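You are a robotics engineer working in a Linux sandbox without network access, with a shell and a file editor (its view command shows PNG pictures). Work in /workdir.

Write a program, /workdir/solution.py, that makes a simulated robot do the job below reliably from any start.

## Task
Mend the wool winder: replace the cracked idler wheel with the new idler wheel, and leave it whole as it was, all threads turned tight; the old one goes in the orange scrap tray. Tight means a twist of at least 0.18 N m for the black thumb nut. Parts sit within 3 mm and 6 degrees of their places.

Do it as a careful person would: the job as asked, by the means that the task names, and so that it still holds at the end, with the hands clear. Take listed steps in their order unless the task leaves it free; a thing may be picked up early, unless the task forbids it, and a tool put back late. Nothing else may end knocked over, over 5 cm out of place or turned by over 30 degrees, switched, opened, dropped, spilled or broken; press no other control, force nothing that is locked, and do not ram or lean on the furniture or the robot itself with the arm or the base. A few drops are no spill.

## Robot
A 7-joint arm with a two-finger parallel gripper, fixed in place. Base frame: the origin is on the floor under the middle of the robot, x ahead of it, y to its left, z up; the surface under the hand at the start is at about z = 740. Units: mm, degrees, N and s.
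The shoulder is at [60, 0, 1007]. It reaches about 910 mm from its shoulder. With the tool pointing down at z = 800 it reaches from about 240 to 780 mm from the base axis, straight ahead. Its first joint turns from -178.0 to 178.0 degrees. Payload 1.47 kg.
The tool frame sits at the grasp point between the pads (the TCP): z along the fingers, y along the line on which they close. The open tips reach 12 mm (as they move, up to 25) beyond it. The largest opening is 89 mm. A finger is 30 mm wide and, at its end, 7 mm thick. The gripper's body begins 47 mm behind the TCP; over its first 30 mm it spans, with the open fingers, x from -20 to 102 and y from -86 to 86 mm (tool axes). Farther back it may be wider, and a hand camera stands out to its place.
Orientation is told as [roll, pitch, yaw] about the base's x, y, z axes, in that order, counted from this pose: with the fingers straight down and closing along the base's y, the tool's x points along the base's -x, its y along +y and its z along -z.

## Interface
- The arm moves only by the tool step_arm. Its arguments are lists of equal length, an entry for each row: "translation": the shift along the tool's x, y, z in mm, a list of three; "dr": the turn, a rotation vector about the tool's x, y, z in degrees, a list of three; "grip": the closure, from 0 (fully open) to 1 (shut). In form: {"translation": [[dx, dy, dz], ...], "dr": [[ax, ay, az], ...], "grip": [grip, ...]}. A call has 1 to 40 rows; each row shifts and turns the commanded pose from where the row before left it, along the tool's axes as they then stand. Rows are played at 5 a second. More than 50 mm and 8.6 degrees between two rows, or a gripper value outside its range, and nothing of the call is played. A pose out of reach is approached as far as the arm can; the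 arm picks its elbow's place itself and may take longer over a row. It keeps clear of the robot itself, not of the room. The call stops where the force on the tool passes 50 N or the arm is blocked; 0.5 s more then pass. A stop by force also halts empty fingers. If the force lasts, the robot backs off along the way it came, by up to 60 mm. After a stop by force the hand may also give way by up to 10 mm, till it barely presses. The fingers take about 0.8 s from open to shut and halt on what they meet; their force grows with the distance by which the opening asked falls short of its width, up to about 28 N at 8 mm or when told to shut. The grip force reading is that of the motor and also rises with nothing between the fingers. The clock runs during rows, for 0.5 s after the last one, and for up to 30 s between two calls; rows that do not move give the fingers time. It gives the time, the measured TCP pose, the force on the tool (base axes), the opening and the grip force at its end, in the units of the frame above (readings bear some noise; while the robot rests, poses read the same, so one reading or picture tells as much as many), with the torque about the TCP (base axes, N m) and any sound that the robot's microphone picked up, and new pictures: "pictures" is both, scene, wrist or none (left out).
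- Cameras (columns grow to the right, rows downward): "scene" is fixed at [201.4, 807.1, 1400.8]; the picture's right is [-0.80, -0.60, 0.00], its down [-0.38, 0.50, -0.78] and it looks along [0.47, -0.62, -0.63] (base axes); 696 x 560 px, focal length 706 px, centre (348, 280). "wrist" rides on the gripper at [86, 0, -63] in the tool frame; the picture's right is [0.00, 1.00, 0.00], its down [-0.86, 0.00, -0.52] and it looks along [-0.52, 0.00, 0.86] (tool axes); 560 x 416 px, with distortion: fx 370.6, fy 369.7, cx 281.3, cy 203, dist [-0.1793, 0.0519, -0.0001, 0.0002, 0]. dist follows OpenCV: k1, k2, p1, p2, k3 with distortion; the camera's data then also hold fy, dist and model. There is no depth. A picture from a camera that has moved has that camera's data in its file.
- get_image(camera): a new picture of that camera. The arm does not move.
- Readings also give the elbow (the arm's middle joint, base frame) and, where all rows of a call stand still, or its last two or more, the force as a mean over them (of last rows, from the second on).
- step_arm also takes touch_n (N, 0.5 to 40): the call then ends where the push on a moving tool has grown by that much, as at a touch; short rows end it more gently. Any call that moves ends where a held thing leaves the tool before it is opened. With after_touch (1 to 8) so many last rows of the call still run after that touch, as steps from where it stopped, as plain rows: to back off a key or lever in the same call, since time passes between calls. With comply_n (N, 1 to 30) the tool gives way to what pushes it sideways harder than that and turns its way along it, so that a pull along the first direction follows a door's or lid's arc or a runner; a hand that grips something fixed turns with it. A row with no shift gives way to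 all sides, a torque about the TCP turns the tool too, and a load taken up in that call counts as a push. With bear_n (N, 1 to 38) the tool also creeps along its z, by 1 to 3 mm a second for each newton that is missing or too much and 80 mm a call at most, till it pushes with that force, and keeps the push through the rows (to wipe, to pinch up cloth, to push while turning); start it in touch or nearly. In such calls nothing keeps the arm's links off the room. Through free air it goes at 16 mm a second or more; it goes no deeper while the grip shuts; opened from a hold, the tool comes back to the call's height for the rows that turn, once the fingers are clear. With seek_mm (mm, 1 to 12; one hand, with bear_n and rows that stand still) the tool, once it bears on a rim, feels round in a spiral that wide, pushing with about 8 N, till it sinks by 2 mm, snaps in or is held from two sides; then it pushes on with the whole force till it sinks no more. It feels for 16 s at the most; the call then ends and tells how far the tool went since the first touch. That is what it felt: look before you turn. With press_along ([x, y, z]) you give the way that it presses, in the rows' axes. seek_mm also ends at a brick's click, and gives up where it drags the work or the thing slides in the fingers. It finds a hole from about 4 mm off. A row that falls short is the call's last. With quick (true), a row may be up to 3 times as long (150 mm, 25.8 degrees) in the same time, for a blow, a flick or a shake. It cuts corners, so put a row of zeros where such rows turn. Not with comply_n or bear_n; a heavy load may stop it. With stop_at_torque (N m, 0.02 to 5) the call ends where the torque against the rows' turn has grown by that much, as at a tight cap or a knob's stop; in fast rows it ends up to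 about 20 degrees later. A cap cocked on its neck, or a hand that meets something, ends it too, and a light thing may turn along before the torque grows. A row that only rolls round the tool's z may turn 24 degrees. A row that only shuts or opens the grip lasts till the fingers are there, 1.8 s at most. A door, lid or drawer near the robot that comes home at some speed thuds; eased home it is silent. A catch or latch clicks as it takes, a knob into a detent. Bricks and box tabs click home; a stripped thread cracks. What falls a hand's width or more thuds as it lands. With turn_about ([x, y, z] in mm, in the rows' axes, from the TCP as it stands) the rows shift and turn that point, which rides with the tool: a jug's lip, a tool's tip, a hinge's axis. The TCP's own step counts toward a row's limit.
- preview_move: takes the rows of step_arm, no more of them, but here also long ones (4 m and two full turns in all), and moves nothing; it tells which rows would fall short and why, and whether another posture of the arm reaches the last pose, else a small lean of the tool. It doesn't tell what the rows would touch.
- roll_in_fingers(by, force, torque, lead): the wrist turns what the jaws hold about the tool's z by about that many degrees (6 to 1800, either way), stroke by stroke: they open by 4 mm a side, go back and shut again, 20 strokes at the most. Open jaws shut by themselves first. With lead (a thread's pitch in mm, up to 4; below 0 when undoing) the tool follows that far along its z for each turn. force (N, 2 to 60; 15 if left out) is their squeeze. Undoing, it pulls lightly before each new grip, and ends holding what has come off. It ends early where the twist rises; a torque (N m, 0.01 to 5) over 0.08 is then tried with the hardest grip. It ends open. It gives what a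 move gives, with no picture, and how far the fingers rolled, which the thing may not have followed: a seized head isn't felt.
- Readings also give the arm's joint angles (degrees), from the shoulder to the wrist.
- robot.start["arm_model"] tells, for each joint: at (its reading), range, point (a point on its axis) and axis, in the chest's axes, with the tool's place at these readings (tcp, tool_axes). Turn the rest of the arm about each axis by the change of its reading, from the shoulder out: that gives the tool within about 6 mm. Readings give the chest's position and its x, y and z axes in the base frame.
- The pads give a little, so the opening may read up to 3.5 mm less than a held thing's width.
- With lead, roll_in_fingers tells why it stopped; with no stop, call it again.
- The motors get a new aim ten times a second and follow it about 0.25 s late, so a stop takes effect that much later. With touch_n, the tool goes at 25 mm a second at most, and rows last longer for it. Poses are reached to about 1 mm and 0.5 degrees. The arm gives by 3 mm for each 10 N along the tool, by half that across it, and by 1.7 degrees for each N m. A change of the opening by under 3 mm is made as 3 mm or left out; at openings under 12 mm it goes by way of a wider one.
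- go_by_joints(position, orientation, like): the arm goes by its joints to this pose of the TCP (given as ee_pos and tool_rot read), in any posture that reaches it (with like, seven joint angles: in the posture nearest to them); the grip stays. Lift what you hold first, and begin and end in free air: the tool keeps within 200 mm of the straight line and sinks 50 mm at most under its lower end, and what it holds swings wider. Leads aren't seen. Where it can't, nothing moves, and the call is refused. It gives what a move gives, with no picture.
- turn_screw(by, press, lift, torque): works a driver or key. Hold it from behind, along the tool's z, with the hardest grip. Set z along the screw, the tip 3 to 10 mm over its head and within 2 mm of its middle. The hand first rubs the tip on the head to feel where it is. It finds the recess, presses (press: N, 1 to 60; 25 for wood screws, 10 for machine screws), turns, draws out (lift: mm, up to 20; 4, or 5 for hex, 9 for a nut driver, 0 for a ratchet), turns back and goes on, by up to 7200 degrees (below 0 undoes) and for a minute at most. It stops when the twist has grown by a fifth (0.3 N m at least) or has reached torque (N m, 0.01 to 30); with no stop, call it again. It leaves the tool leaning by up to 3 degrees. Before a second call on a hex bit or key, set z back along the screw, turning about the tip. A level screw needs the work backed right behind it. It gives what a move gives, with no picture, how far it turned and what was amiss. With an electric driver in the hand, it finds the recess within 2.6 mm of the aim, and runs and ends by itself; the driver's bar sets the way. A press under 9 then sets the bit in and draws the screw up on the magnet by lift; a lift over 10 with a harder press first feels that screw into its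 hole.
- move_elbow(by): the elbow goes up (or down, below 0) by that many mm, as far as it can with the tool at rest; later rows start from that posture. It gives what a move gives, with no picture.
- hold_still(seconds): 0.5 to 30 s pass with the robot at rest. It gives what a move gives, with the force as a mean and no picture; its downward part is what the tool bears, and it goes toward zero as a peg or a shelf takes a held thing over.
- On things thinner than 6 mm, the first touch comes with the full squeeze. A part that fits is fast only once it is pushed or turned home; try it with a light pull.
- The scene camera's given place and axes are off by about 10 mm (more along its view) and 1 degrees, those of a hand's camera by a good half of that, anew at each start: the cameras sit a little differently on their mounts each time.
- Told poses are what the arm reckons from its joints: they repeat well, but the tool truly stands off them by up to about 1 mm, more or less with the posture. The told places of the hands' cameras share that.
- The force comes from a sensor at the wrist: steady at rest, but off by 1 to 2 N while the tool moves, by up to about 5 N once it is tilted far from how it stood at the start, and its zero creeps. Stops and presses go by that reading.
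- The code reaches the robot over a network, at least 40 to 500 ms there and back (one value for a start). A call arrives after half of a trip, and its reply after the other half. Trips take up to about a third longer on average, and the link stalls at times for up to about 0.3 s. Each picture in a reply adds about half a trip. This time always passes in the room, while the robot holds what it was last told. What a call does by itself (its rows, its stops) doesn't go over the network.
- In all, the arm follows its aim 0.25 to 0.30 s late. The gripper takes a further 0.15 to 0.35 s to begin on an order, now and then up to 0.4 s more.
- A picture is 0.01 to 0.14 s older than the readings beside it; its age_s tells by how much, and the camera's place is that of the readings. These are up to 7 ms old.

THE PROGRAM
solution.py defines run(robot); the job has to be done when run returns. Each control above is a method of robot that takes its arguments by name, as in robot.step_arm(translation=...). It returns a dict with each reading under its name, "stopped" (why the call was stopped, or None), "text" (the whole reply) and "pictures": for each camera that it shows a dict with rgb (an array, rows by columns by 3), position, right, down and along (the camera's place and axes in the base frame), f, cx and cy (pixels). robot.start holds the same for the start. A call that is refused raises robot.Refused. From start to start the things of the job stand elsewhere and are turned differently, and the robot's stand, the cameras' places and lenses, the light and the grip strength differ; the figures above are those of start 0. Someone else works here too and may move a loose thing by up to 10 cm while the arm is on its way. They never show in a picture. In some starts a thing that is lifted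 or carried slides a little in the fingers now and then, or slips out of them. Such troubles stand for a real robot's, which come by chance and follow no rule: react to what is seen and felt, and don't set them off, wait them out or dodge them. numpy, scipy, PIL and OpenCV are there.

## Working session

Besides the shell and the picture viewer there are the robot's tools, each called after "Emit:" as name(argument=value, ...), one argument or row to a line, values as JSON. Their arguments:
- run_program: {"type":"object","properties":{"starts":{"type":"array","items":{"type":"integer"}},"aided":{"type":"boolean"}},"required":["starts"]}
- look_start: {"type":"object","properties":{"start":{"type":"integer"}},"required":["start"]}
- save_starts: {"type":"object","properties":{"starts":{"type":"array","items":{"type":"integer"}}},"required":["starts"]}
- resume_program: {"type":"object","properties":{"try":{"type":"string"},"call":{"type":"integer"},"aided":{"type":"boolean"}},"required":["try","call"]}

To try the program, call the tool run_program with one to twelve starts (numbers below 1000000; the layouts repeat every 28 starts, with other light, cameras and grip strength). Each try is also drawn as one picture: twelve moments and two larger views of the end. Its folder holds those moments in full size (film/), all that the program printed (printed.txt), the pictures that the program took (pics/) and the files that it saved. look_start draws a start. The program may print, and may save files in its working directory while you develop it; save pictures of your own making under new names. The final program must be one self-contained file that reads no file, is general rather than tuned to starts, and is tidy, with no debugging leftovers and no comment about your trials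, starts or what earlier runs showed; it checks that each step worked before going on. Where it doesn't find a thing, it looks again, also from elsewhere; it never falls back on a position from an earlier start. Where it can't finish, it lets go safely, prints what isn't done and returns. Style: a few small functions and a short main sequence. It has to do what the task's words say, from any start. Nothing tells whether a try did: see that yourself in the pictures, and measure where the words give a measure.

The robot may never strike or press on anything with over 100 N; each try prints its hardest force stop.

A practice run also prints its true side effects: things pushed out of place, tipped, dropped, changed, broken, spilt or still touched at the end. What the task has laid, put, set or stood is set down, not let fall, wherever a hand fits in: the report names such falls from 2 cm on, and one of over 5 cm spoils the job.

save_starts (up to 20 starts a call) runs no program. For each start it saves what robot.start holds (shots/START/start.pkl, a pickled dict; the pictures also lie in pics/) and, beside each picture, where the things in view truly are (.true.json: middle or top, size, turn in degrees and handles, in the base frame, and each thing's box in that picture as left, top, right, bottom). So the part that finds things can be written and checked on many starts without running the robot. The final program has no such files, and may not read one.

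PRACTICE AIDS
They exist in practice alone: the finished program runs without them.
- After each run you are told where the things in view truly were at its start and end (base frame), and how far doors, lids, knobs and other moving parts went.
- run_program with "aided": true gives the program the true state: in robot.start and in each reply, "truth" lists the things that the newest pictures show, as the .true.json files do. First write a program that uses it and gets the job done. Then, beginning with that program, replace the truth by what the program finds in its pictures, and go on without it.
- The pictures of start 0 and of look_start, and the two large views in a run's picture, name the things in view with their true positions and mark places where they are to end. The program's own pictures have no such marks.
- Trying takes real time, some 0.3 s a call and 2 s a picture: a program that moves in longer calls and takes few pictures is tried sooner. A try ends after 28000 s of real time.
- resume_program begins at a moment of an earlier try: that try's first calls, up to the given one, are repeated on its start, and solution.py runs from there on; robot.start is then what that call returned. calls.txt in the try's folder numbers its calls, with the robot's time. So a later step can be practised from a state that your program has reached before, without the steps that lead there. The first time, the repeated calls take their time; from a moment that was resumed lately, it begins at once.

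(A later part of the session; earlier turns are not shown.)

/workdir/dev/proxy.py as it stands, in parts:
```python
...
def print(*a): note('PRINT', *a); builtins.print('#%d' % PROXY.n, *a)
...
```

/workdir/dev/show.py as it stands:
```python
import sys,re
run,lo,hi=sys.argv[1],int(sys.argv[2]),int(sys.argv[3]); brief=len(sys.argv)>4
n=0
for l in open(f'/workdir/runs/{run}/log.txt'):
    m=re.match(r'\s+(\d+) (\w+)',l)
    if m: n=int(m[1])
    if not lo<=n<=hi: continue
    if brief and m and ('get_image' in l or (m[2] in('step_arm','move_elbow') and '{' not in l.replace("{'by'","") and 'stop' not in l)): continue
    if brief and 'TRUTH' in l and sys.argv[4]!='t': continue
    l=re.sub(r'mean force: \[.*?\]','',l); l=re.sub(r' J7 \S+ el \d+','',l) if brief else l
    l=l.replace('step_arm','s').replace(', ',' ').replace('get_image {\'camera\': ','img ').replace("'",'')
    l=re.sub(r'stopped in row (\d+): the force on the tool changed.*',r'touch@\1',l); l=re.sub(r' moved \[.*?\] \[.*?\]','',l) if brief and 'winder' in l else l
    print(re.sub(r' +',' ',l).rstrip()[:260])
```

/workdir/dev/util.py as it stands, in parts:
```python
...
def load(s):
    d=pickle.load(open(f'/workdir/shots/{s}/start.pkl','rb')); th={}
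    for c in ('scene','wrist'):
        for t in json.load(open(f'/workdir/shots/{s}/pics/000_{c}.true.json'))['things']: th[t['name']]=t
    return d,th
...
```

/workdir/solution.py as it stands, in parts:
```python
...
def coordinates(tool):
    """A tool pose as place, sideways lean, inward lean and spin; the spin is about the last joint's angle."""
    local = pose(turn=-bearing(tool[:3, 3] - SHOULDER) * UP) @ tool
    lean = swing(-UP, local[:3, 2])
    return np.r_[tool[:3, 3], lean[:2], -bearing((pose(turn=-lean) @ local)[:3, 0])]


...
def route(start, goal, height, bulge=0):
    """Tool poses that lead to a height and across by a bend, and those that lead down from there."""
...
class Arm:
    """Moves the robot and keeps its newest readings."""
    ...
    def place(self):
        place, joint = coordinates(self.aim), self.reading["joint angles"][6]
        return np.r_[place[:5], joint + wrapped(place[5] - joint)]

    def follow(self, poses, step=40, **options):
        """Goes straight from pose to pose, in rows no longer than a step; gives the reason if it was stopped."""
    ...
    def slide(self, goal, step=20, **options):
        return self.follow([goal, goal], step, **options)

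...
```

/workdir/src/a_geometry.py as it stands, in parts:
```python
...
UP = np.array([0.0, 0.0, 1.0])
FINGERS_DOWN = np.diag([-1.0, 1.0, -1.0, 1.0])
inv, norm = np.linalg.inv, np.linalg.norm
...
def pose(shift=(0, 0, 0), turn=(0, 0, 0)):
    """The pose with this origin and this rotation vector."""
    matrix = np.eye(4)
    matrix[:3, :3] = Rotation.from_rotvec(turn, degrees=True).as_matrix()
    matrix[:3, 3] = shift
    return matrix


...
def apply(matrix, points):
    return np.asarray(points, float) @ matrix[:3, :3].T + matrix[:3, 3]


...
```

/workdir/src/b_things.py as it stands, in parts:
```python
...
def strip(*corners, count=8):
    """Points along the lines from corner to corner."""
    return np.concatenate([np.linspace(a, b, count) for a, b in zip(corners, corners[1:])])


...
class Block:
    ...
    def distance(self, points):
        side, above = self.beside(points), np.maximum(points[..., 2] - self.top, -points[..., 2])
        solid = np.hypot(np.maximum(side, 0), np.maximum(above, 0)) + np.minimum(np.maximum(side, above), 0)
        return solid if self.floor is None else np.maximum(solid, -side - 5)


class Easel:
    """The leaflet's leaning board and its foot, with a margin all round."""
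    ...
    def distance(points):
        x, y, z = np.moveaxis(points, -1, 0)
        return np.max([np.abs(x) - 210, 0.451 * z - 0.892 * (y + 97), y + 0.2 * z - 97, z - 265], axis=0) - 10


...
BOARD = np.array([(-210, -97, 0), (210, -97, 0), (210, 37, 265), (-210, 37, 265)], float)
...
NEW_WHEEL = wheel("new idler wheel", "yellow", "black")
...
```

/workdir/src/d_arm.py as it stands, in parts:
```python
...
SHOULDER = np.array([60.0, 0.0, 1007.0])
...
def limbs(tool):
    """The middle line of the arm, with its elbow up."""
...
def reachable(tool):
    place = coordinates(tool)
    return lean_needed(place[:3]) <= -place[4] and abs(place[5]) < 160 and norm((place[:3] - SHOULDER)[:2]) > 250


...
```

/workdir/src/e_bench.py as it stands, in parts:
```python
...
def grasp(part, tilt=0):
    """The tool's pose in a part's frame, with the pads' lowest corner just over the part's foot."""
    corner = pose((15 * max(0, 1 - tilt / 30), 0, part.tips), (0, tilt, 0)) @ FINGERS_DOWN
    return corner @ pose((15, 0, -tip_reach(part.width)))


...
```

```bash
cd /workdir && ls shots | tr '\n' ' '; ls runs | tr '\n' ' '; ls shots/19 shots/19/pics; ls runs/023_start187; cat dev/off.py dev/common.py | head -80
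```

```text
0 1 10 11 12 13 131 14 15 159 16 17 18 182 187 19 2 20 21 215 22 23 238 24 243 25 26 266 27 271 28 29 294 299 3 30 31 32 322 327 33 34 35 355 36 37 38 383 39 4 5 6 7 8 9 003_start0 004_start0 005_start0 006_start0 007_start0 008_start0 009_start0 010_start11 010_start14 010_start15 010_start19 010_start2 010_start22 010_start23 010_start27 010_start3 010_start32 010_start38 010_start7 011_start0 011_start15 011_start27 012_start40 012_start41 012_start42 012_start43 012_start44 012_start45 012_start46 012_start47 012_start48 012_start49 012_start50 012_start51 013_start3 013_start44 013_start46 013_start47 014_start46 014_start47 014_start52 014_start53 014_start54 014_start55 014_start56 014_start57 014_start58 014_start59 014_start60 014_start61 015_start53 016_start46 016_start47 016_start53 016_start56 016_start61 016_start62 016_start63 016_start64 016_start65 016_start66 016_start67 016_start68 017_start46 017_start47 017_start69 017_start70 017_start71 017_start72 017_start73 017_start74 017_start75 017_start76 017_start78 017_start79 018_start72 018_start73 018_start75 018_start76 018_start80 018_start81 018_start82 018_start83 019_start84 019_start85 019_start86 019_start87 019_start88 019_start89 020_start112 020_start116 020_start120 020_start123 020_start126 020_start127 020_start130 020_start131 020_start132 020_start134 020_start135 020_start138 021_start141 021_start142 021_start143 021_start145 021_start146 021_start147 021_start149 021_start150 021_start152 021_start153 021_start156 021_start157 022_start102 022_start103 022_start106 022_start90 022_start91 022_start95 022_start98 022_start99 023_start179 023_start182 023_start183 023_start186 023_start187 023_start188 023_start189 023_start190 023_start191 023_start192 023_start193 023_start195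 shots/19:
pics
start.pkl

shots/19/pics:
000_scene.json
000_scene.png
000_scene.true.json
000_wrist.json
000_wrist.png
000_wrist.true.json
calls.txt
film
film.png
fits.pkl
log.pkl
log.txt
pics
printed.txt
solution.py
import sys,time,pickle,glob; sys.path.insert(0,'/workdir/dev')
for f in sorted(glob.glob('/workdir/src/[a-e]_*.py')): exec(compile(open(f).read(),f,'exec'))
np.set_printoptions(precision=1,suppress=True,linewidth=200)
def replay(run, cam='wrist'):
    """views (with .tool, .opening, .n, .truth) of a logged run"""
    log=pickle.load(open(f'/workdir/runs/{run}/log.pkl','rb')); out=[]; truth={}
    for n,e in enumerate(log):
        r=e[-1]
        for t in r.get('truth',[]) or []: truth[t['name']]=t
        if 'ee_pos' in r:
            T=pose(r['ee_pos']); T[:3,:3]=Rotation.from_euler('xyz',r['tool_rot'],degrees=True).as_matrix(); T=T@FINGERS_DOWN; o=r['opening']
        if cam in r.get('pictures',{}) and n:
            out.append((n,r['pictures'][cam],T,o,dict(truth)))
    return out,truth
def mkview(e,mount=np.eye(4),cam='wrist'):
    n,pic,T,o,tr=e; v=View(pic,mount); v.n,v.tool,v.opening,v.truth,v.rgb=n,T,o,tr,pic['rgb']
    if cam=='wrist':
        for s in fingers(o): v.hide(apply(T,s),4)
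    return v
def draw(v,things,k=1):
    im=cv2.resize((v.rgb[:,:,::-1]*(0.6+0.4*v.shown[...,None])).astype(np.uint8),None,fx=k,fy=k,interpolation=cv2.INTER_CUBIC)
    for th,P in things:
        for pts,_ in th.outlines:
            Q=apply(P,pts); cv2.polylines(im,[(v.project(v.rim(Q)@Q)*k*8+(k-1)*4).round().astype(np.int32)],True,(255,0,255),1,cv2.LINE_AA,3)
    cv2.putText(im,str(v.n),(4,16),0,.6,(0,0,255),2)
    return im
def sheet(ims,cols,scale=1,out='/workdir/tmp/a.png'):
    ims=[cv2.resize(i,None,fx=scale,fy=scale,interpolation=cv2.INTER_AREA) for i in ims]
    H=max(i.shape[0] for i in ims); W=max(i.shape[1] for i in ims)
    ims=[np.pad(i,((0,H-i.shape[0]),(0,W-i.shape[1]),(0,0))) for i in ims]
    while len(ims)%cols: ims.append(ims[0]*0)
    cv2.imwrite(out,np.vstack([np.hstack(ims[i:i+cols]) for i in range(0,len(ims),cols)]))
def err(P,t):
    c=t.get('centre',t.get('top')); return np.r_[P[:2,3]-c[:2],wrapped(bearing(P[:,0])-t['yaw'])]
THINGS={t.name:t for t in (WINDER,TRAY,DISH,LEAFLET,CONE,NUT,GUARD,OLD_WHEEL,NEW_WHEEL)}
def fitsheet(run,pred=lambda f:True,cols=6,scale=.56,lo=0,hi=1e9):
    E={e[0]:e for e in replay(run)[0]}; ims=[]
    for f in pickle.load(open(f'/workdir/runs/{run}/fits.pkl','rb')):
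        n,vs,name,guess,P,sh,spread,mount=f
        if len(vs)==1 and pred(f) and lo<=n<=hi and vs[0] in E:
            im=draw(mkview(E[vs[0]],mount),[(THINGS[name],P)]); cv2.putText(im,'%s %.2f'%(name[-12:],sh),(60,16),0,.6,(0,0,255),2); ims.append(im)
    sheet(ims,cols,scale); return len(ims)
W = np.array([675., 313, 0]); yaw = -97.; R = yawR(yaw)
ex = np.array([np.cos(np.radians(yaw)), np.sin(np.radians(yaw)), 0]); ey = np.array([-ex[1], ex[0], 0]); ez = np.array([0, 0, 1.])
L = lambda x, y, z: W + ex * x + ey * y + ez * z
def go(a, p, Rr=R, **k): a.move(p, Rr, hold=1, **k)
def tr(a, *names):
    for n in names:
        t = a.truth.get(n); print('    TRUTH', n, t and (t['centre'], t['yaw'], t['tilt'], t['foot_top_z']))
def down(a, p, name, Rr=R):
    p = np.array(p, float)
    go(a, p + 12 * ez, Rr); a.move(p - 5 * ez, Rr, step=1.5, touch_n=2, tag='touch'); w = a.r['opening']
    a.still(1, grip=G(w + 12), tag='open'); go(a, p + 70 * ez, Rr, pictures='wrist'); tr(a, name)
def tilted(az, tilt):
    return Rot.from_euler('z', az, degrees=True).as_matrix() @ Rot.from_euler('y', -tilt, degrees=True).as_matrix() @ yawR(180)
```

```bash
cd /workdir && cat > tmp/t20.py <<'E'
exec(open('/workdir/dev/off.py').read())
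import json,os
def truth(s):
    T={}
    for f in glob.glob(f'/workdir/shots/{s}/pics/*.true.json'):
        d=json.load(open(f)); d=d if isinstance(d,list) else d.get('things',d)
        for t in d: T[t['name']]=t
    return T
def P(t,z=740): c=t.get('centre',t.get('top')); return pose((c[0],c[1],z),t['yaw']*UP)
if __name__=='__main__':
  for s in sorted(map(int,os.listdir('/workdir/shots')),key=lambda s:(s%28,s)):
    T=truth(s); w=T.get('new idler wheel'); l=T.get('winder leaflet')
    if not w or not l: print(s,s%28,'no',list(T)[:0],w and w['centre']); continue
    W,L=P(w,744),P(l); out=[]
    for tilt in (0,10,20,25,30,35,40,48):
        best=-999
        for yaw in range(0,360,5):
            tool=W@pose(turn=yaw*UP)@grasp(NEW_WHEEL,tilt)
            if reachable(tool): best=max(best,Easel.distance(apply(inv(L),limbs(tool))).min())
        out.append(round(best))
    print(s,s%28,np.round(w['centre'][:2]),'r',round(norm((W[:3,3]-SHOULDER)[:2])),np.round(l['centre'][:2]),round(l['yaw']),out)
E
python3 tmp/t20.py; grep -l "leant" runs/*/log.txt
```

```text
0 0 no [] [632.0, 583.0, 751.0]
28 0 no [] [632.0, 583.0, 751.0]
1 1 no [] [583.0, 470.0, 751.0]
29 1 no [] [583.0, 470.0, 751.0]
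2 2 no [] [613.0, 639.0, 751.0]
30 2 no [] [613.0, 639.0, 751.0]
3 3 no [] [585.0, 258.0, 751.0]
31 3 no [] [585.0, 258.0, 751.0]
4 4 no [] [632.0, 562.0, 751.0]
32 4 no [] [632.0, 562.0, 751.0]
5 5 no [] [617.0, 525.0, 751.0]
33 5 no [] [617.0, 525.0, 751.0]
6 6 no [] [636.0, 593.0, 751.0]
34 6 no [] [636.0, 593.0, 751.0]
7 7 no [] [650.0, 335.0, 751.0]
35 7 no [] [650.0, 335.0, 751.0]
8 8 no [] [673.0, 506.0, 751.0]
36 8 no [] [673.0, 506.0, 751.0]
9 9 no [] [628.0, 535.0, 751.0]
37 9 no [] [628.0, 535.0, 751.0]
10 10 no [] [629.0, 581.0, 751.0]
38 10 no [] [629.0, 581.0, 751.0]
11 11 [622. -98.] r 570 [337. 298.] 91 [129, 140, 146, 147, 146, 144, 141, 143]
39 11 [622. -98.] r 570 [337. 298.] 91 [129, 140, 146, 147, 146, 144, 141, 143]
12 12 no [] [702.0, 459.0, 751.0]
13 13 no [] [614.0, 574.0, 751.0]
14 14 no [] [817.0, 158.0, 751.0]
182 14 [817. 158.] r 773 [471. 152.] 136 [-999, -999, 24, 25, 25, 21, 17, 8]
238 14 [817. 158.] r 773 [471. 152.] 136 [-999, -999, 24, 25, 25, 21, 17, 8]
266 14 [817. 158.] r 773 [471. 152.] 136 [-999, -999, 24, 25, 25, 21, 17, 8]
294 14 no [] [817.0, 158.0, 751.0]
322 14 [817. 158.] r 773 [471. 152.] 136 [-999, -999, 24, 25, 25, 21, 17, 8]
15 15 [777. 209.] r 747 [378. 217.] 136 [-999, 37, 49, 48, 46, 41, 38, 28]
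16 16 no [] [570.0, 605.0, 751.0]
17 17 no [] [649.0, 546.0, 751.0]
18 18 [ 256. -659.] r 688 [ 284. -307.] 45 [57, 67, 66, 65, 61, 59, 54, 46]
19 19 no [] [856.0, 240.0, 751.0]
131 19 [856. 240.] r 831 [427. 173.] 136 [-999, -999, -999, -999, -999, 2, 3, -1]
159 19 [856. 240.] r 831 [427. 173.] 136 [-999, -999, -999, -999, -999, 2, 3, -1]
187 19 [856. 240.] r 831 [427. 173.] 136 [-999, -999, -999, -999, -999, 2, 3, -1]
215 19 [856. 240.] r 831 [427. 173.] 136 [-999, -999, -999, -999, -999, 2, 3, -1]
243 19 [856. 240.] r 831 [427. 173.] 136 [-999, -999, -999, -999, -999, 2, 3, -1]
271 19 [856. 240.] r 831 [427. 173.] 136 [-999, -999, -999, -999, -999, 2, 3, -1]
299 19 [856. 240.] r 831 [427. 173.] 136 [-999, -999, -999, -999, -999, 2, 3, -1]
327 19 [856. 240.] r 831 [427. 173.] 136 [-999, -999, -999, -999, -999, 2, 3, -1]
355 19 [856. 240.] r 831 [427. 173.] 136 [-999, -999, -999, -999, -999, 2, 3, -1]
383 19 [856. 240.] r 831 [427. 173.] 136 [-999, -999, -999, -999, -999, 2, 3, -1]
20 20 [ 678. -126.] r 631 [406. 117.] 90 [97, 100, 97, 94, 91, 86, 82, 73]
21 21 no [] [602.0, 567.0, 751.0]
22 22 [ 639. -191.] r 610 [416.  70.] 90 [83, 94, 95, 92, 89, 84, 80, 72]
23 23 [ 749. -212.] r 721 [420. -10.] 90 [-999, 70, 74, 73, 68, 64, 58, 50]
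24 24 no [] [603.0, 469.0, 751.0]
25 25 no [] [561.0, 517.0, 751.0]
26 26 no [] [624.0, 549.0, 751.0]
27 27 no [] [635.0, 644.0, 751.0]
runs/012_start47/log.txt
runs/016_start47/log.txt
runs/019_start88/log.txt
runs/023_start187/log.txt
```

```bash
cd /workdir && python3 - <<'E'
import pickle
s=pickle.load(open('shots/187/start.pkl','rb')); print(s['arm_model']); print(s['joint angles'],s['elbow'],s['chest position'])
E
ls runs/023_start187/film runs/023_start187/pics | head -30
```

```text
{'at': [69.97, -35.56, -33.8, 121.4, -18.68, 89.35, -138.81], 'range': [[-175.0, 175.0], [-116.0, 118.0], [-175.0, 175.0], [-3.0, 181.0], [-175.0, 175.0], [-95.0, 178.0], [-175.0, 175.0]], 'point': [[60.0, 0.0, 0.0], [60.0, 0.0, 0.0], [1.6, -160.1, 238.4], [41.2, -136.7, 263.7], [314.5, 72.5, 333.2], [314.5, 72.5, 333.2], [371.1, 123.3, 236.2]], 'axis': [[0.0, 0.0, 1.0], [-0.9395, 0.3425, 0.0], [-0.1992, -0.5464, 0.8135], [-0.6257, 0.7098, 0.3235], [0.7475, 0.6642, -0.0114], [-0.6642, 0.7476, 0.0035], [-0.0023, 0.0026, -1.0]], 'slides': [False, False, False, False, False, False, False], 'tcp': [370.8, 123.7, 86.4], 'tool_axes': [[-1.0, -0.0076, 0.0023], [-0.0076, 1.0, 0.0026], [-0.0023, 0.0026, -1.0]]}
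[70.0, -35.6, -33.8, 121.4, -18.7, 89.3, -138.8] [41.0, -137.1, 1271.0] [-0.1, -0.0, 1007.1]
runs/023_start187/film:
00_0s.png
01_25s.png
02_48s.png
03_81s.png
04_103s.png
05_130s.png
06_273s.png
07_375s.png
08_470s.png
09_594s.png
10_700s.png
11_850s.png

runs/023_start187/pics:
000_scene.json
000_scene.png
000_wrist.json
000_wrist.png
001_scene.json
001_scene.png
006_wrist.json
006_wrist.png
008_wrist.json
008_wrist.png
011_wrist.json
011_wrist.png
013_wrist.json
013_wrist.png
018_wrist.json
```

```bash
cd /workdir && cat > tmp/t21.py <<'E'
exec(open('/workdir/dev/off.py').read())
import re
L=pose((427,173,740),136*UP)
for d in sorted(glob.glob('/workdir/runs/*')):
    s=int(d.split('start')[1])
    if s%28!=19: continue
    try: log=pickle.load(open(d+'/log.pkl','rb'))
    except Exception: print(d,'nolog'); continue
    print(d); last=None
    for n,e in enumerate(log):
        r=e[-1]
        if 'ee_pos' not in r: continue
        T=pose(r['ee_pos']); T[:3,:3]=Rotation.from_euler('xyz',r['tool_rot'],degrees=True).as_matrix(); T=T@FINGERS_DOWN
        g=Easel.distance(apply(inv(L),limbs(T))).min(); lean=re.findall(r'the (\w+ ?\w*) leant on something, up to (\d+)',r['text'])
        if (g<12 or lean) and (last is None or norm(T[:3,3]-last)>3):
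            last=T[:3,3]; print('  ',n,r['ee_pos'],r['tool_rot'],r['joint angles'],r['elbow'],'model el %.0f gap %.0f'%(limbs(T)[13,2],g),lean)
E
python3 tmp/t21.py; grep -n "leant" runs/019_start88/log.txt | cut -c1-250; grep -n -i "8[45][0-9]\.[0-9], 2[34]" runs/020_start131/calls.txt | head -3; head -3 runs/020_start131/calls.txt
```

```text
/workdir/runs/010_start19
/workdir/runs/012_start47
   46 [571.9, 329.0, 815.1] [0.0, 0.4, -60.1] [164.4, -67.3, -105.1, 87.5, -65.7, 76.8, -53.9] [339.0, -24.9, 1107.0] model el 1213 gap 105 [('forearm', '8')]
   56 [315.4, 453.7, 824.8] [-0.2, -1.4, 29.8] [175.2, -68.2, -94.0, 111.0, -72.1, 78.7, -105.9] [337.0, 29.0, 1113.1] model el 1265 gap 80 [('forearm', '40')]
   62 [315.9, 453.1, 820.9] [-0.3, -1.0, 30.0] [175.4, -67.7, -94.9, 110.9, -71.5, 78.0, -106.5] [336.1, 30.1, 1113.9] model el 1264 gap 80 [('forearm', '26')]
   65 [315.8, 453.1, 825.4] [-0.4, -1.0, 30.0] [175.3, -68.1, -94.0, 110.7, -71.7, 79.0, -106.4] [337.1, 29.9, 1112.9] model el 1265 gap 82 [('forearm', '29')]
   68 [321.1, 454.3, 831.4] [-0.2, -2.1, 29.8] [174.8, -69.2, -92.5, 110.6, -73.3, 80.3, -106.1] [338.0, 27.0, 1109.2] model el 1267 gap 84 [('forearm', '62')]
   71 [314.7, 454.5, 821.0] [0.0, -0.7, 29.8] [175.3, -70.3, -93.3, 110.6, -73.2, 80.0, -105.9] [340.0, 30.1, 1102.9] model el 1263 gap 81 [('forearm', '19')]
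   72 [315.6, 453.8, 875.1] [0.0, -0.5, 29.8] [174.7, -67.2, -87.9, 108.2, -68.1, 84.8, -107.5] [333.0, 27.1, 1122.0] model el 1276 gap 118 [('forearm', '12')]
   74 [319.1, 456.3, 830.0] [0.1, -2.4, 29.7] [174.9, -68.1, -93.4, 110.9, -72.7, 78.6, -105.9] [337.3, 27.9, 1114.0] model el 1266 gap 82 [('forearm', '46')]
   77 [313.9, 454.0, 820.5] [0.1, -0.8, 29.9] [175.2, -70.2, -93.4, 110.9, -73.2, 79.6, -105.9] [340.0, 28.9, 1103.0] model el 1264 gap 80 [('forearm', '20')]
   78 [321.8, 457.0, 818.2] [0.0, -2.6, 29.7] [175.3, -68.5, -94.9, 111.0, -73.9, 77.4, -105.8] [337.9, 30.2, 1109.9] model el 1262 gap 78 [('forearm', '56')]
/workdir/runs/013_start47
/workdir/runs/014_start47 nolog
/workdir/runs/016_start47 nolog
/workdir/runs/017_start47
   130 [856.5, 242.9, 776.5] [-0.1, 39.9, 179.9] [22.6, 71.9, -9.4, 51.8, -16.0, 20.0, 36.0] [335.2, 105.1, 1048.9] model el 1045 gap 1 []
   133 [856.1, 242.1, 791.0] [-0.1, 39.8, 179.9] [22.7, 69.7, -9.1, 53.3, -15.9, 20.6, 35.5] [332.8, 105.0, 1059.9] model el 1057 gap 9 []
/workdir/runs/017_start75 nolog
/workdir/runs/018_start75 nolog
/workdir/runs/020_start131 nolog
/workdir/runs/022_start103
/workdir/runs/023_start187
   141 [848.3, 241.6, 804.9] [-0.9, 40.8, 164.4] [28.2, 69.5, -16.4, 51.0, -20.8, 29.7, 57.4] [324.0, 124.9, 1063.0] model el 1055 gap 15 [('upper arm', '56')]
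   157 [827.9, 194.3, 817.2] [0.1, 48.1, -119.8] [-10.1, 66.0, 32.3, 62.1, 23.3, 32.4, -80.0] [345.9, -23.0, 1085.0] model el 1080 gap -9 []
   159 [845.2, 221.9, 820.2] [0.2, 48.1, -119.7] [-4.2, 71.4, 30.0, 50.3, 21.1, 36.0, -75.4] [353.2, 4.9, 1056.9] model el 1043 gap -14 [('forearm', '8')]
   160 [848.9, 222.6, 810.2] [1.0, 48.6, -119.4] [-3.7, 73.5, 30.4, 48.4, 21.0, 35.3, -76.1] [355.1, 8.0, 1046.9] model el 1030 gap -19 [('forearm', '45')]
   177 [828.6, 196.2, 817.0] [-0.4, 47.8, -120.5] [-8.2, 65.5, 29.2, 61.4, 26.8, 33.3, -80.7] [346.0, -15.0, 1086.9] model el 1078 gap -9 []
   179 [844.0, 223.0, 817.1] [0.1, 48.0, -120.0] [-3.0, 70.8, 27.4, 50.8, 24.8, 35.8, -76.7] [353.0, 9.1, 1059.9] model el 1044 gap -15 []
   180 [844.3, 223.5, 788.4] [0.1, 48.1, -120.1] [-2.5, 74.5, 27.9, 48.5, 24.6, 34.9, -78.2] [356.1, 12.0, 1040.2] model el 1021 gap -24 [('forearm', '5')]
   182 [855.3, 224.9, 811.6] [2.1, 48.8, -118.9] [-1.4, 74.7, 27.4, 44.5, 23.8, 36.4, -76.7] [355.0, 17.0, 1039.0] model el 1016 gap -20 [('forearm', '53')]
   185 [855.3, 225.1, 866.9] [2.1, 48.8, -118.9] [-1.9, 68.7, 26.6, 46.9, 23.3, 39.0, -73.1] [351.1, 14.0, 1070.0] model el 1055 gap 8 []
   209 [840.7, 245.4, 791.4] [0.4, 40.0, 165.3] [27.9, 69.6, -14.4, 51.7, -24.2, 30.4, 59.3] [323.9, 124.9, 1061.0] model el 1053 gap 12 []
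   211 [851.3, 254.1, 812.8] [-1.1, 41.0, 164.8] [27.2, 70.9, -13.5, 46.4, -23.1, 32.6, 57.5] [327.0, 122.9, 1055.0] model el 1045 gap 10 [('upper arm', '54')]
   236 [825.8, 196.7, 817.4] [0.1, 47.9, -119.8] [-7.4, 64.3, 27.4, 62.5, 30.0, 33.3, -82.9] [344.9, -13.0, 1092.0] model el 1083 gap -7 []
   238 [844.5, 222.9, 817.5] [0.1, 47.8, -119.7] [-1.8, 70.7, 25.0, 49.7, 27.2, 37.1, -77.6] [353.1, 13.1, 1059.1] model el 1042 gap -14 []
   239 [844.3, 223.0, 789.1] [-0.2, 48.4, -120.0] [-1.8, 74.3, 26.1, 48.0, 27.6, 35.8, -79.7] [355.0, 13.9, 1040.9] model el 1020 gap -23 []
   241 [856.9, 226.1, 811.2] [2.0, 49.3, -119.0] [-0.4, 75.2, 25.5, 43.2, 26.6, 37.0, -77.8] [355.9, 21.2, 1036.0] model el 1008 gap -22 [('forearm', '57')]
   244 [856.7, 225.6, 866.6] [2.0, 49.2, -119.0] [-0.9, 69.0, 24.7, 45.9, 26.0, 39.6, -74.2] [351.1, 17.0, 1068.0] model el 1050 gap 5 []
   270 [850.0, 253.1, 811.2] [-1.3, 40.8, 164.7] [28.4, 70.7, -16.0, 47.6, -19.6, 31.5, 56.1] [325.1, 126.9, 1056.0] model el 1048 gap 12 [('upper arm', '70')]
   295 [825.5, 195.0, 817.4] [0.0, 48.1, -120.1] [-5.8, 63.4, 24.0, 62.6, 35.1, 34.1, -85.3] [344.2, -7.2, 1094.9] model el 1084 gap -7 []
   297 [844.1, 222.4, 817.2] [-0.1, 48.1, -120.1] [-0.5, 69.9, 21.7, 50.0, 32.1, 37.4, -79.6] [352.1, 17.0, 1062.1] model el 1044 gap -15 []
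   298 [844.2, 222.6, 788.0] [-0.1, 48.1, -120.1] [-0.2, 73.7, 22.3, 47.7, 32.0, 36.5, -81.1] [355.0, 18.9, 1042.1] model el 1020 gap -23 []
   300 [858.6, 228.9, 814.4] [2.7, 49.0, -118.1] [1.7, 75.3, 21.5, 41.1, 30.4, 38.5, -78.5] [355.0, 28.0, 1034.1] model el 1002 gap -21 [('forearm', '55')]
   303 [858.0, 229.2, 870.2] [2.7, 49.0, -118.1] [1.2, 68.9, 20.7, 44.1, 29.7, 40.8, -75.1] [351.0, 25.1, 1066.0] model el 1047 gap 5 []
214:  117 step_arm 23 {'touch_n': 2.5} t 450.1 p [537.7, 328.6, 769.4] r [0.1, 70.2, -150.0] F [0.4, -0.3, -1.1] Tz 0.05 o 26.4 J7 10.5 el 1126 the wrist leant on something, up to 29 N
216:  118 step_arm 1  t 451.4 p [536.4, 330.8, 769.2] r [-0.5, 70.1, -150.4] F [-0.2, -0.5, -0.9] Tz 0.04 o 40.8 J7 11.3 el 1126 mean force: [0.02, -0.24, -0.94];the wrist leant on something, up to 28 N
217:  119 step_arm 2  t 452.5 p [536.4, 330.8, 769.2] r [-0.5, 70.1, -150.4] F [0.0, -0.5, -0.8] Tz 0.05 o 40.8 J7 11.3 el 1126 mean force: [-0.04, -0.31, -0.81];the wrist leant on something, up to 20 N
218:  120 step_arm 3  t 453.9 p [521.0, 318.7, 774.3] r [0.1, 70.0, -150.0] F [0.1, -0.7, -1.0] Tz 0.08 o 40.8 J7 11.3 el 1133 the wrist leant on something, up to 20 N
1 0.1 s get_image
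2 3.4 s step_arm
3 6.0 s go_by_joints
```

```bash
cd /workdir && python3 -c "
import cv2,numpy as np
a=[cv2.imread('runs/023_start187/film/'+f) for f in ('08_470s.png','10_700s.png')]; print(a[0].shape)
cv2.imwrite('tmp/a.png',np.hstack([cv2.resize(i[:520,:400],None,fx=1.6,fy=1.6,interpolation=cv2.INTER_CUBIC) for i in a]))"
```

```text
(400, 640, 3)
```

View /workdir/tmp/a.png

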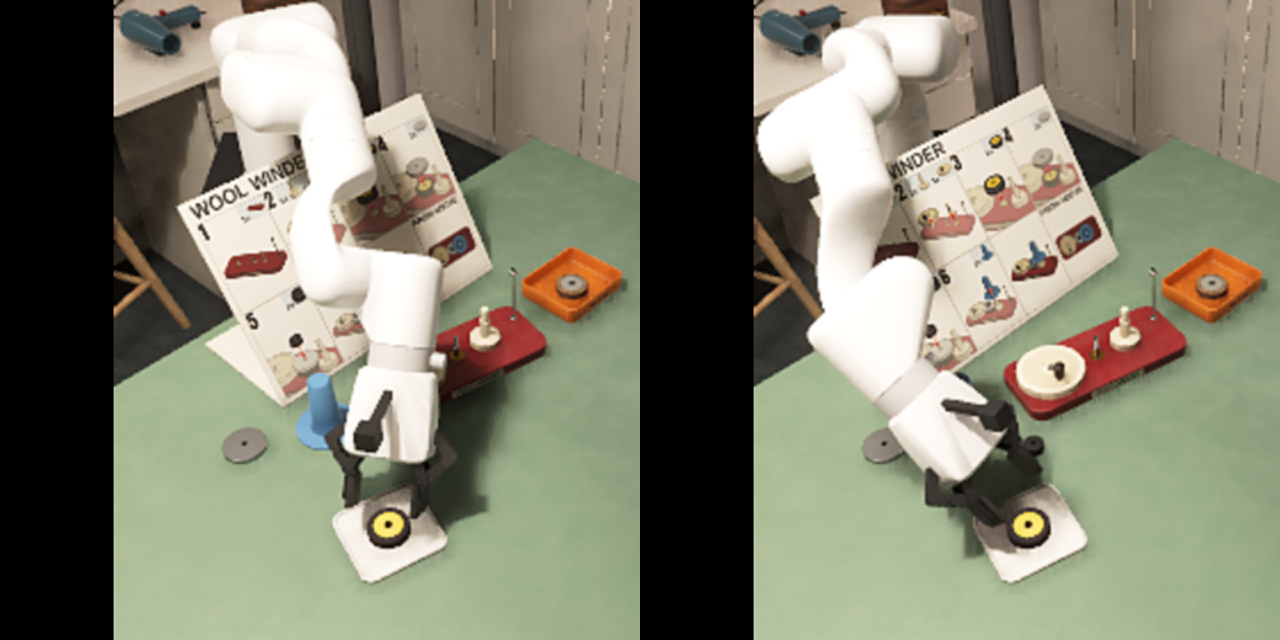

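```bash
cd /workdir && python3 dev/show.py 023_start187 14 26 b | cut -c1-150; cat > dev/x2.py <<'E'

import pickle, re
def run(robot):
    arm = Arm(robot); W = pose((856, 241, 744)); data = []
    def go(goal):
        a, d = route(arm.place(), coordinates(goal), max(arm.aim[2, 3], 900)); return arm.follow(a + d)
    for tilt, yaws in ((40, (-15, 0, 15, 30, 45, 60)), (48, (60, 45, 30, 15, 0, -15)), (35, (0, 15, 30, 45))):
        for yaw in yaws:
            goal = W @ pose(turn=(180 + yaw) * UP) @ grasp(NEW_WHEEL, tilt)
            out = limbs(goal)[27] - SHOULDER; out[2] = 0; out /= norm(out)
            go(pose(-16 * out + 20 * UP) @ goal)
            for d in np.arange(-15, 45, 1.5):
                prev = arm.reading
                stop = arm.follow([pose(d * out + 20 * UP) @ goal]); r = arm.reading
                lean = re.findall(r'the (\w+ ?\w*) leant on something, up to (\d+)', r['text'])
                data.append((tilt, yaw, d, r['ee_pos'], r['tool_rot'], r['joint angles'], r['elbow'], lean))
                if lean or stop: break
            print(tilt, yaw, d, r['ee_pos'], r['joint angles'], r['elbow'], lean, stop and stop[:60])
            arm.slide(pose(-16 * out + 50 * UP) @ goal)
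    pickle.dump(data, open('probe.pkl', 'wb'))
E
cat src/[a-e]_*.py dev/x2.py > solution.py; python3 -m py_compile solution.py
```

```text
 17 s 1 {touch_n: 8} t 37.1 p [582.3 312.1 930.2] r [0.1 -0.2 170.6] F [0.7 -0.1 -0.2] Tz 0.0 o 88.9
 20 s 2 {touch_n: 8} t 41.0 p [582.3 313.0 930.3] r [0.0 -0.4 120.6] F [0.3 -0.2 0.1] Tz -0.01 o 88.9
 fit wool winder 7 0.80 [571.7 329.9 740. ] mount [0.2 2.7 5.8] [0.39 -0.18 0.01]
 search orange scrap tray 4 0.94 [408. 520. 740.]
 fit orange scrap tray 4 0.79 [410.1 516. 740. ] moved [-4.3 1.3 0. ] [ 0. 0. -0.8]
 fit orange scrap tray 4 0.77 [411.4 514.6 740. ] moved [-6.2 1.4 0. ] [ 0. 0. -0.9]
 fit orange scrap tray 4 0.30 [415.2 515.6 740. ] moved [3.2 0.7 0. ] [ 0. 0. -1.]
 fit orange scrap tray 4 0.37 [420.4 525.5 740. ] moved [0.3 3.9 0. ] [0. 0. 4.7]
 fit orange scrap tray 4 0.56 [424.1 516.1 740. ] moved [3.7 3.4 0. ] [ 0. 0. -2.4]
 fit orange scrap tray 4 0.32 [399. 512.1 740. ] moved [1.6 1.5 0. ] [0. 0. 2.6]
 fit orange scrap tray 4 0.70 [396.4 530.1 740. ] moved [-2.2 3.6 0. ] [ 0. 0. -2.3]
 SPOT orange scrap tray True like 0.92
 search spares dish 4 0.73 [858.7 237.3 740. ]
 fit spares dish 4 0.61 [859.4 240.9 740. ] moved [2.3 2.8 0. ] [ 0. 0. -1.]
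 fit spares dish 4 0.61 [859.4 240.8 740. ] moved [2.3 2.7 0. ] [ 0. 0. -0.9]
 fit spares dish 4 0.59 [857.8 244.8 740. ] moved [ 4.7 -3.4 0. ] [ 0. 0. -3.]
 fit spares dish 4 0.46 [859.3 241.8 740. ] moved [-4.7 -2.4 0. ] [ 0. 0. -11.1]
 fit spares dish 4 0.28 [611.5 263.9 740. ] moved [0.2 1.3 0. ] [ 0. 0. -1.7]
 fit spares dish 4 0.24 [596.5 282.8 740. ] moved [-1.7 1.2 0. ] [0. 0. 1.1]
 fit spares dish 4 0.23 [628.6 239.4 740. ] moved [ 1.3 -1.5 0. ] [ 0. 0. -3.6]
 SPOT spares dish True like 0.71
 fit new idler wheel 4 0.12 [572.9 328.7 763. ] moved [-1.6 -0.5 0. ] [0. 0. 0.]
 search new idler wheel 4 0.51 [849.3 246.7 744. ]
 fit new idler wheel 4 0.69 [854.1 244.2 744. ] moved [ 4.8 -2.4 0. ] [0. 0. 0.]
 fit new idler wheel 4 0.72 [854.2 244.3 744. ] moved [ 4.9 -2.4 0. ] [0. 0. 0.]
 fit new idler wheel 4 0.47 [853.2 245. 744. ] moved [ 3.2 -2.3 0. ] [0. 0. 0.]
 fit new idler wheel 4 0.27 [841.8 244.3 744. ] moved [-0.9 0.9 0. ] [0. 0. 0.]
 fit new idler wheel 4 0.18 [854.4 286.9 744. ] moved [ 1.8 -1.1 0. ] [0. 0. 0.]
 fit new idler wheel 4 0.24 [848.4 233.8 744. ] moved [-0.3 -0.2 0. ] [0. 0. 0.]
 fit new idler wheel 4 0.17 [849.4 287. 744. ] moved [ 1.4 -0.3 0. ] [0. 0. 0.]
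 SPOT new idler wheel False
```

Emit:
resume_program(
  try="023_start187",
  call=12,
)

```text
start 187: the program ran to its end; ended at 266 s after 225 calls; force stops 0; side effects: none; picture: runs/025_start187/film.png
truly, at the start (base frame, mm): wool winder base middle [573.0, 328.0, 791.0], turned 120.0 degrees; crank wheel middle [610.0, 264.0, 784.0], turned 120.0 degrees; cone spindle middle [549.0, 370.0, 795.0], turned 120.0 degrees; new idler wheel middle [856.0, 240.0, 751.0], turned 117.0 degrees; wheel guard middle [573.0, 328.0, 782.0], turned 120.0 degrees; blue winding cone middle [549.0, 370.0, 850.0], turned 120.0 degrees; black thumb nut middle [573.0, 328.0, 793.0], turned 120.0 degrees; cracked idler wheel middle [573.0, 328.0, 770.0], turned 120.0 degrees; orange scrap tray inside top [415.0, 514.0, 744.0], turned 134.0 degrees; winder leaflet middle [427.0, 173.0, 873.0], turned 136.0 degrees
truly, at the end (base frame, mm): wool winder base middle [573.0, 328.0, 791.0], turned 120.0 degrees; crank wheel middle [610.0, 264.0, 784.0], turned 120.0 degrees; cone spindle middle [549.0, 370.0, 795.0], turned 120.0 degrees; new idler wheel middle [856.0, 240.0, 751.0], turned 117.0 degrees; wheel guard middle [573.0, 328.0, 782.0], turned 120.0 degrees; blue winding cone middle [549.0, 370.0, 850.0], turned 120.0 degrees; black thumb nut middle [573.0, 328.0, 793.0], turned 120.0 degrees; cracked idler wheel middle [573.0, 328.0, 770.0], turned 120.0 degrees; orange scrap tray inside top [415.0, 514.0, 744.0], turned 134.0 degrees; white spares dish middle [856.0, 240.0, 744.0], turned 117.0 degrees
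40 -15 -10.5 [842.6, 238.0, 794.3] [35.3, 71.7, -30.1, 53.7, 0.1, 27.7, 47.5] [314.0, 148.0, 1055.9] [('upper arm', '7')] None
40 0 9.0 [861.1, 244.7, 794.6] [28.1, 72.6, -20.0, 50.1, 3.6, 21.9, 25.4] [328.0, 123.0, 1046.8] [('upper arm', '6')] None
40 15 22.5 [874.8, 247.0, 794.6] [18.9, 75.5, -4.2, 43.1, 3.7, 21.5, 1.4] [341.9, 92.0, 1030.0] [('upper arm', '7')] None
40 30 19.5 [874.2, 242.5, 798.1] [10.8, 75.7, 11.4, 42.2, 3.6, 24.2, -22.9] [348.9, 66.2, 1029.9] [('forearm', '12')] None
40 45 -4.5 [849.7, 238.8, 793.3] [2.0, 71.6, 24.5, 52.0, 4.7, 26.3, -45.3] [351.9, 31.8, 1054.0] [('forearm', '5')] None
40 60 -15.0 [843.2, 234.8, 807.9] [-1.1, 75.0, 31.3, 43.3, 4.9, 39.9, -62.1] [355.0, 21.9, 1040.1] [('forearm', '53')] stopped in row 1: the arm was blocked; the commanded pose is
48 60 -15.0 [849.2, 235.3, 829.1] [-6.2, 73.5, 38.2, 50.0, 9.5, 33.1, -70.2] [353.9, 1.1, 1051.0] [('forearm', '57')] stopped in row 1: the arm was blocked (forearm on something 
48 45 1.5 [853.8, 236.1, 793.0] [-2.5, 72.2, 31.5, 58.0, 9.9, 16.4, -55.6] [354.0, 15.0, 1054.1] [('forearm', '5')] None
48 30 12.0 [862.0, 239.8, 793.7] [6.6, 69.9, 17.9, 60.1, 10.5, 5.4, -34.2] [349.1, 50.0, 1061.0] [('forearm', '9')] None
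48 15 22.5 [871.4, 244.5, 793.9] [21.4, 71.9, -6.8, 55.7, 13.4, 4.8, -5.6] [337.0, 102.1, 1049.0] [('upper arm', '11')] None
48 0 6.0 [854.7, 243.5, 793.8] [35.9, 71.9, -29.6, 61.9, 16.6, 6.6, 21.0] [311.9, 150.7, 1054.1] [('upper arm', '5')] None
48 -15 -15.0 [832.8, 242.1, 821.8] [48.8, 71.8, -47.1, 67.4, 19.1, 16.4, 42.0] [279.0, 193.0, 1065.0] [('upper arm', '53')] stopped in row 1: the arm was blocked (upper arm on somethin
35 0 -7.5 [848.4, 239.9, 796.0] [32.2, 71.6, -27.6, 51.7, 19.3, 27.9, 16.1] [320.9, 136.0, 1054.9] [('upper arm', '11')] None
35 15 1.5 [856.2, 242.6, 795.0] [25.1, 71.2, -16.1, 49.4, 22.2, 26.2, -7.3] [331.9, 110.9, 1053.1] [('upper arm', '7')] None
35 30 3.0 [858.4, 243.2, 796.7] [18.3, 72.1, -5.5, 45.1, 24.7, 30.1, -29.9] [341.9, 88.0, 1047.0] [('upper arm', '15')] None
35 45 -4.5 [851.6, 239.9, 796.3] [12.3, 73.4, 3.9, 41.2, 24.0, 37.3, -48.2] [348.0, 66.0, 1041.0] [('upper arm', '15')] None
```

```bash
cd /workdir && cat > tmp/t22.py <<'E'
exec(open('/workdir/dev/off.py').read())
L=pose((427,173,740),136*UP)
def fk(q):
    T=pose(SHOULDER); out=[]
    for (xyz,roll),a in zip((((0,0,0),0),((0,0,0),-90),((0,-293,0),90),((52.5,0,0),90),((77.5,-342.5,0),90),((0,0,0),90),((76,97,0),-90)),q):
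        T=T@pose(xyz,(roll,0,0))@pose(turn=a*UP); out.append(T)
    return out
edge=apply(L,strip(*BOARD[1:],BOARD[0],count=200))
from scipy.spatial.distance import cdist
def tool(p,r):
    T=pose(p); T[:3,:3]=Rotation.from_euler('xyz',r,degrees=True).as_matrix(); return T@FINGERS_DOWN
if __name__=='__main__':
  data=pickle.load(open('/workdir/runs/025_start187/probe.pkl','rb'))
  for tilt,yaw,d,p,r,q,el,lean in data:
    if not lean or int(lean[0][1])>30: continue
    F=fk(q); line=apply(F[3],strip((0,0,0),(77.5,-172,0),(77.5,-342.5,0),count=50))
    D=cdist(line,edge); i,j=np.unravel_index(D.argmin(),D.shape)
    l=limbs(tool(p,r)); e,w=l[13],l[27]; n=np.cross(w-e,np.cross(UP,w-SHOULDER)); k=e+0.527*(w-e)+37.6*n/norm(n)
    print(tilt,yaw,lean[0][0],'fk err',(F[3][:3,3]-el),'dist %.1f at %d'%(D.min(),i),'edge in link4',apply(inv(F[3]),edge[j]),'J5',q[4],'simple %.1f'%cdist(strip(e,k,w,count=50),edge).min(),'old %.1f'%Easel.distance(apply(inv(L),l)).min())
E
python3 tmp/t22.py
```

```text
40 -15 upper arm fk err [-0.1 -0.5 -0. ] dist 61.3 at 15 edge in link4 [ 76.4 -28.1 -19.5] J5 0.1 simple 42.0 old 16.2
40 0 upper arm fk err [ 0.1 -0.2  0.7] dist 71.5 at 10 edge in link4 [ 74.9  -7.9 -29.7] J5 3.6 simple 33.1 old 7.9
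40 15 upper arm fk err [ 0.1  0.5 -0.3] dist 82.8 at 3 edge in link4 [ 71.2  19.2 -39.4] J5 3.7 simple 18.8 old -3.6
40 30 forearm fk err [ 0.5 -0.4 -0.4] dist 94.7 at 6 edge in link4 [ 83.1  13.2 -48.8] J5 3.6 simple 17.4 old -14.0
40 45 forearm fk err [0.3 0.2 0.2] dist 93.8 at 23 edge in link4 [101.9 -50.1 -59.7] J5 4.7 simple 30.8 old -6.3
48 45 forearm fk err [-0.4 -0.4 -0.2] dist 87.7 at 28 edge in link4 [101.1 -73.5 -62. ] J5 9.9 simple 15.4 old -11.4
48 30 forearm fk err [-0.6 -0.4 -0.2] dist 77.5 at 24 edge in link4 [ 94.2 -58.5 -46.8] J5 10.5 simple 22.1 old -8.7
48 15 upper arm fk err [-0.4 -0.4 -0.5] dist 73.4 at 13 edge in link4 [ 80.7 -18.5 -32.1] J5 13.4 simple 21.7 old -8.5
48 0 upper arm fk err [ 0.4 -0.1  0.5] dist 51.5 at 17 edge in link4 [ 72.9 -40.3 -12.8] J5 16.6 simple 34.4 old 4.4
35 0 upper arm fk err [-0.3 -0.6  0.4] dist 67.5 at 13 edge in link4 [ 77.3 -20.4 -26.6] J5 19.3 simple 49.1 old 16.1
35 15 upper arm fk err [0.2 0.5 0.6] dist 76.4 at 12 edge in link4 [ 81.  -13.  -33.8] J5 22.2 simple 43.2 old 11.3
35 30 upper arm fk err [-0.4 -0.2  0.3] dist 87.0 at 9 edge in link4 [ 83.   -1.1 -43.7] J5 24.7 simple 35.6 old 4.4
35 45 upper arm fk err [ 0.2  0.5 -0.5] dist 96.9 at 7 edge in link4 [ 86.4   8.3 -51.4] J5 24.0 simple 28.6 old -2.6
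```

```bash
cd /workdir && cat > tmp/t22.py <<'E'
exec(open('/workdir/dev/off.py').read())
L=pose((427,173,740),136*UP)
M=pickle.load(open('/workdir/shots/187/start.pkl','rb'))['arm_model']
PT=np.array(M['point'])+1007.1*UP; AX=np.array(M['axis']); AX/=norm(AX,axis=1)[:,None]
y=-AX[4]; x=(PT[4]-PT[3]); x-=y*(x@y); x/=norm(x); F4=np.eye(4); F4[:3,:3]=np.c_[x,y,np.cross(x,y)]; F4[:3,3]=PT[3]
def fk(q):
    T=np.eye(4); out=[]
    for p,a,d in zip(PT,AX,np.subtract(q,M['at'])):
        T=T@pose(p,a*d)@pose(-p); out.append(T)
    return out[3]@F4, apply(T,np.array(M['tcp'])+1007.1*UP)
edge=apply(L,strip(*BOARD[1:],BOARD[0],count=200))
from scipy.spatial.distance import cdist
def tool(p,r):
    T=pose(p); T[:3,:3]=Rotation.from_euler('xyz',r,degrees=True).as_matrix(); return T@FINGERS_DOWN
if __name__=='__main__':
  data=pickle.load(open('/workdir/runs/025_start187/probe.pkl','rb'))
  for tilt,yaw,d,p,r,q,el,lean in data:
    if not lean or int(lean[0][1])>30: continue
    F,tcp=fk(q); line=apply(F,strip((0,0,0),(77.5,-172,0),(77.5,-342.5,0),count=50))
    D=cdist(line,edge); i,j=np.unravel_index(D.argmin(),D.shape)
    l=limbs(tool(p,r)); e,w=l[13],l[27]; n=np.cross(w-e,np.cross(UP,w-SHOULDER)); k=e+0.527*(w-e)+37.6*n/norm(n)
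    print(tilt,yaw,lean[0][0],'fk err',(tcp-p),'dist %.1f at %d'%(D.min(),i),'edge in link4',apply(inv(F),edge[j]),'J5',q[4],'simple %.1f'%cdist(strip(e,k,w,count=50),edge).min(),'old %.1f'%Easel.distance(apply(inv(L),l)).min())
E
python3 tmp/t22.py
```

```text
40 -15 upper arm fk err [ 0.2 -0.1 -0. ] dist 41.8 at 19 edge in link4 [ -4.3 -82.6 -17.7] J5 0.1 simple 42.0 old 16.2
40 0 upper arm fk err [ 0.  -0.2  0.2] dist 33.0 at 21 edge in link4 [  4.5 -86.9  -9.7] J5 3.6 simple 33.1 old 7.9
40 15 upper arm fk err [-0.2  0.8 -0.3] dist 17.9 at 24 edge in link4 [ 21.9 -92.1  -0.4] J5 3.7 simple 18.8 old -3.6
40 30 forearm fk err [ 0.1 -0.4 -0.8] dist 18.2 at 29 edge in link4 [  29.8 -109.3    3.8] J5 3.6 simple 17.4 old -14.0
40 45 forearm fk err [ 0.1 -0.3  0.4] dist 31.8 at 38 edge in link4 [  34.8 -144.3   15.9] J5 4.7 simple 30.8 old -6.3
48 45 forearm fk err [-0.1  0.3  0.2] dist 18.5 at 41 edge in link4 [  52.  -150.    11.8] J5 9.9 simple 15.4 old -11.4
48 30 forearm fk err [ 0.6 -0.1  1.2] dist 24.3 at 35 edge in link4 [  34.9 -130.4   10.8] J5 10.5 simple 22.1 old -8.7
48 15 upper arm fk err [-0.2  0.1 -0.1] dist 22.4 at 25 edge in link4 [ 19.2 -97.   -0.2] J5 13.4 simple 21.7 old -8.5
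48 0 upper arm fk err [0.4 0.2 1.2] dist 30.5 at 21 edge in link4 [  6.8 -84.2 -11. ] J5 16.6 simple 34.4 old 4.4
35 0 upper arm fk err [ 0.1 -0.6  0.2] dist 42.4 at 20 edge in link4 [ -3.8 -86.9 -16.2] J5 19.3 simple 49.1 old 16.1
35 15 upper arm fk err [ 0.3 -0.2  0.8] dist 40.6 at 23 edge in link4 [  0.  -96.9  -8.2] J5 22.2 simple 43.2 old 11.3
35 30 upper arm fk err [0.3 0.4 0.8] dist 37.6 at 26 edge in link4 [   6.6 -106.    -1.5] J5 24.7 simple 35.6 old 4.4
35 45 upper arm fk err [0.3 0.5 0.6] dist 35.0 at 29 edge in link4 [  14.1 -116.4    1.9] J5 24.0 simple 28.6 old -2.6
```

```bash
cd /workdir && python3 - <<'E'
import pickle
log=pickle.load(open('runs/023_start187/log.pkl','rb'))
for n in (141,160,211): print(log[n][2]['stopped'])
for d in ('012_start47','017_start47','010_start19','013_start47','022_start103'):
    last=None
    for n,e in enumerate(pickle.load(open(f'runs/{d}/log.pkl','rb'))):
        for t in e[-1].get('truth',[]) or []:
            if t['name']=='winder leaflet' and (t['centre'],t['yaw'],t.get('tilt'))!=last: last=(t['centre'],t['yaw'],t.get('tilt')); print(d,n,t if d=='010_start19' else last)
E
sed -e "s/stop = arm.follow(\[pose(d \* out + 20 \* UP) @ goal\])/stop = arm.follow([pose(d * out + 20 * UP) @ goal] * 2)/" -i dev/x2.py
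python3 - <<'E'
s=open('/workdir/dev/x2.py').read()
s=s.replace("((40, (-15, 0, 15, 30, 45, 60)), (48, (60, 45, 30, 15, 0, -15)), (35, (0, 15, 30, 45)))","((40, (-15, 0, 15, 30, 45)), (35, (30, 15)), (40, (15, 30)))")
s=s.replace("            arm.slide(pose(-16","            print('   ', [(t['centre'], t['yaw'], t['tilt']) for t in robot.get_image(camera='scene')['truth'] if 'leaflet' in t['name']])\n            arm.slide(pose(-16")
open('/workdir/dev/x2.py','w').write(s)
E
cat src/[a-e]_*.py dev/x2.py > solution.py; python3 -m py_compile solution.py
```

```text
stopped in row 6: the arm was blocked (upper arm on something outside); the commanded pose is now the measured one
stopped in row 2: the arm was blocked; the commanded pose is now the measured one
stopped in row 6: the arm was blocked (upper arm on something outside); the commanded pose is now the measured one
012_start47 0 ([427.0, 173.0, 873.0], 136.0, 0)
012_start47 46 ([428.0, 174.0, 873.0], 136.0, 0)
012_start47 56 ([427.0, 175.0, 873.0], 136.0, 0)
012_start47 59 ([427.0, 176.0, 873.0], 136.0, 0)
012_start47 62 ([426.0, 177.0, 873.0], 136.0, 0)
012_start47 68 ([425.0, 179.0, 873.0], 136.0, 0)
012_start47 72 ([426.0, 179.0, 873.0], 136.0, 0)
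012_start47 74 ([425.0, 179.0, 873.0], 136.0, 0)
017_start47 0 ([427.0, 173.0, 873.0], 136.0, 0)
010_start19 4 {'name': 'winder leaflet', 'centre': [427.0, 173.0, 873.0], 'size': [420.0, 193.0, 265.0], 'yaw': 136.0, 'tilt': 0, 'foot_top_z': [740.0, 1005.0]}
022_start103 3 ([427.0, 173.0, 873.0], 136.0, 0)
```

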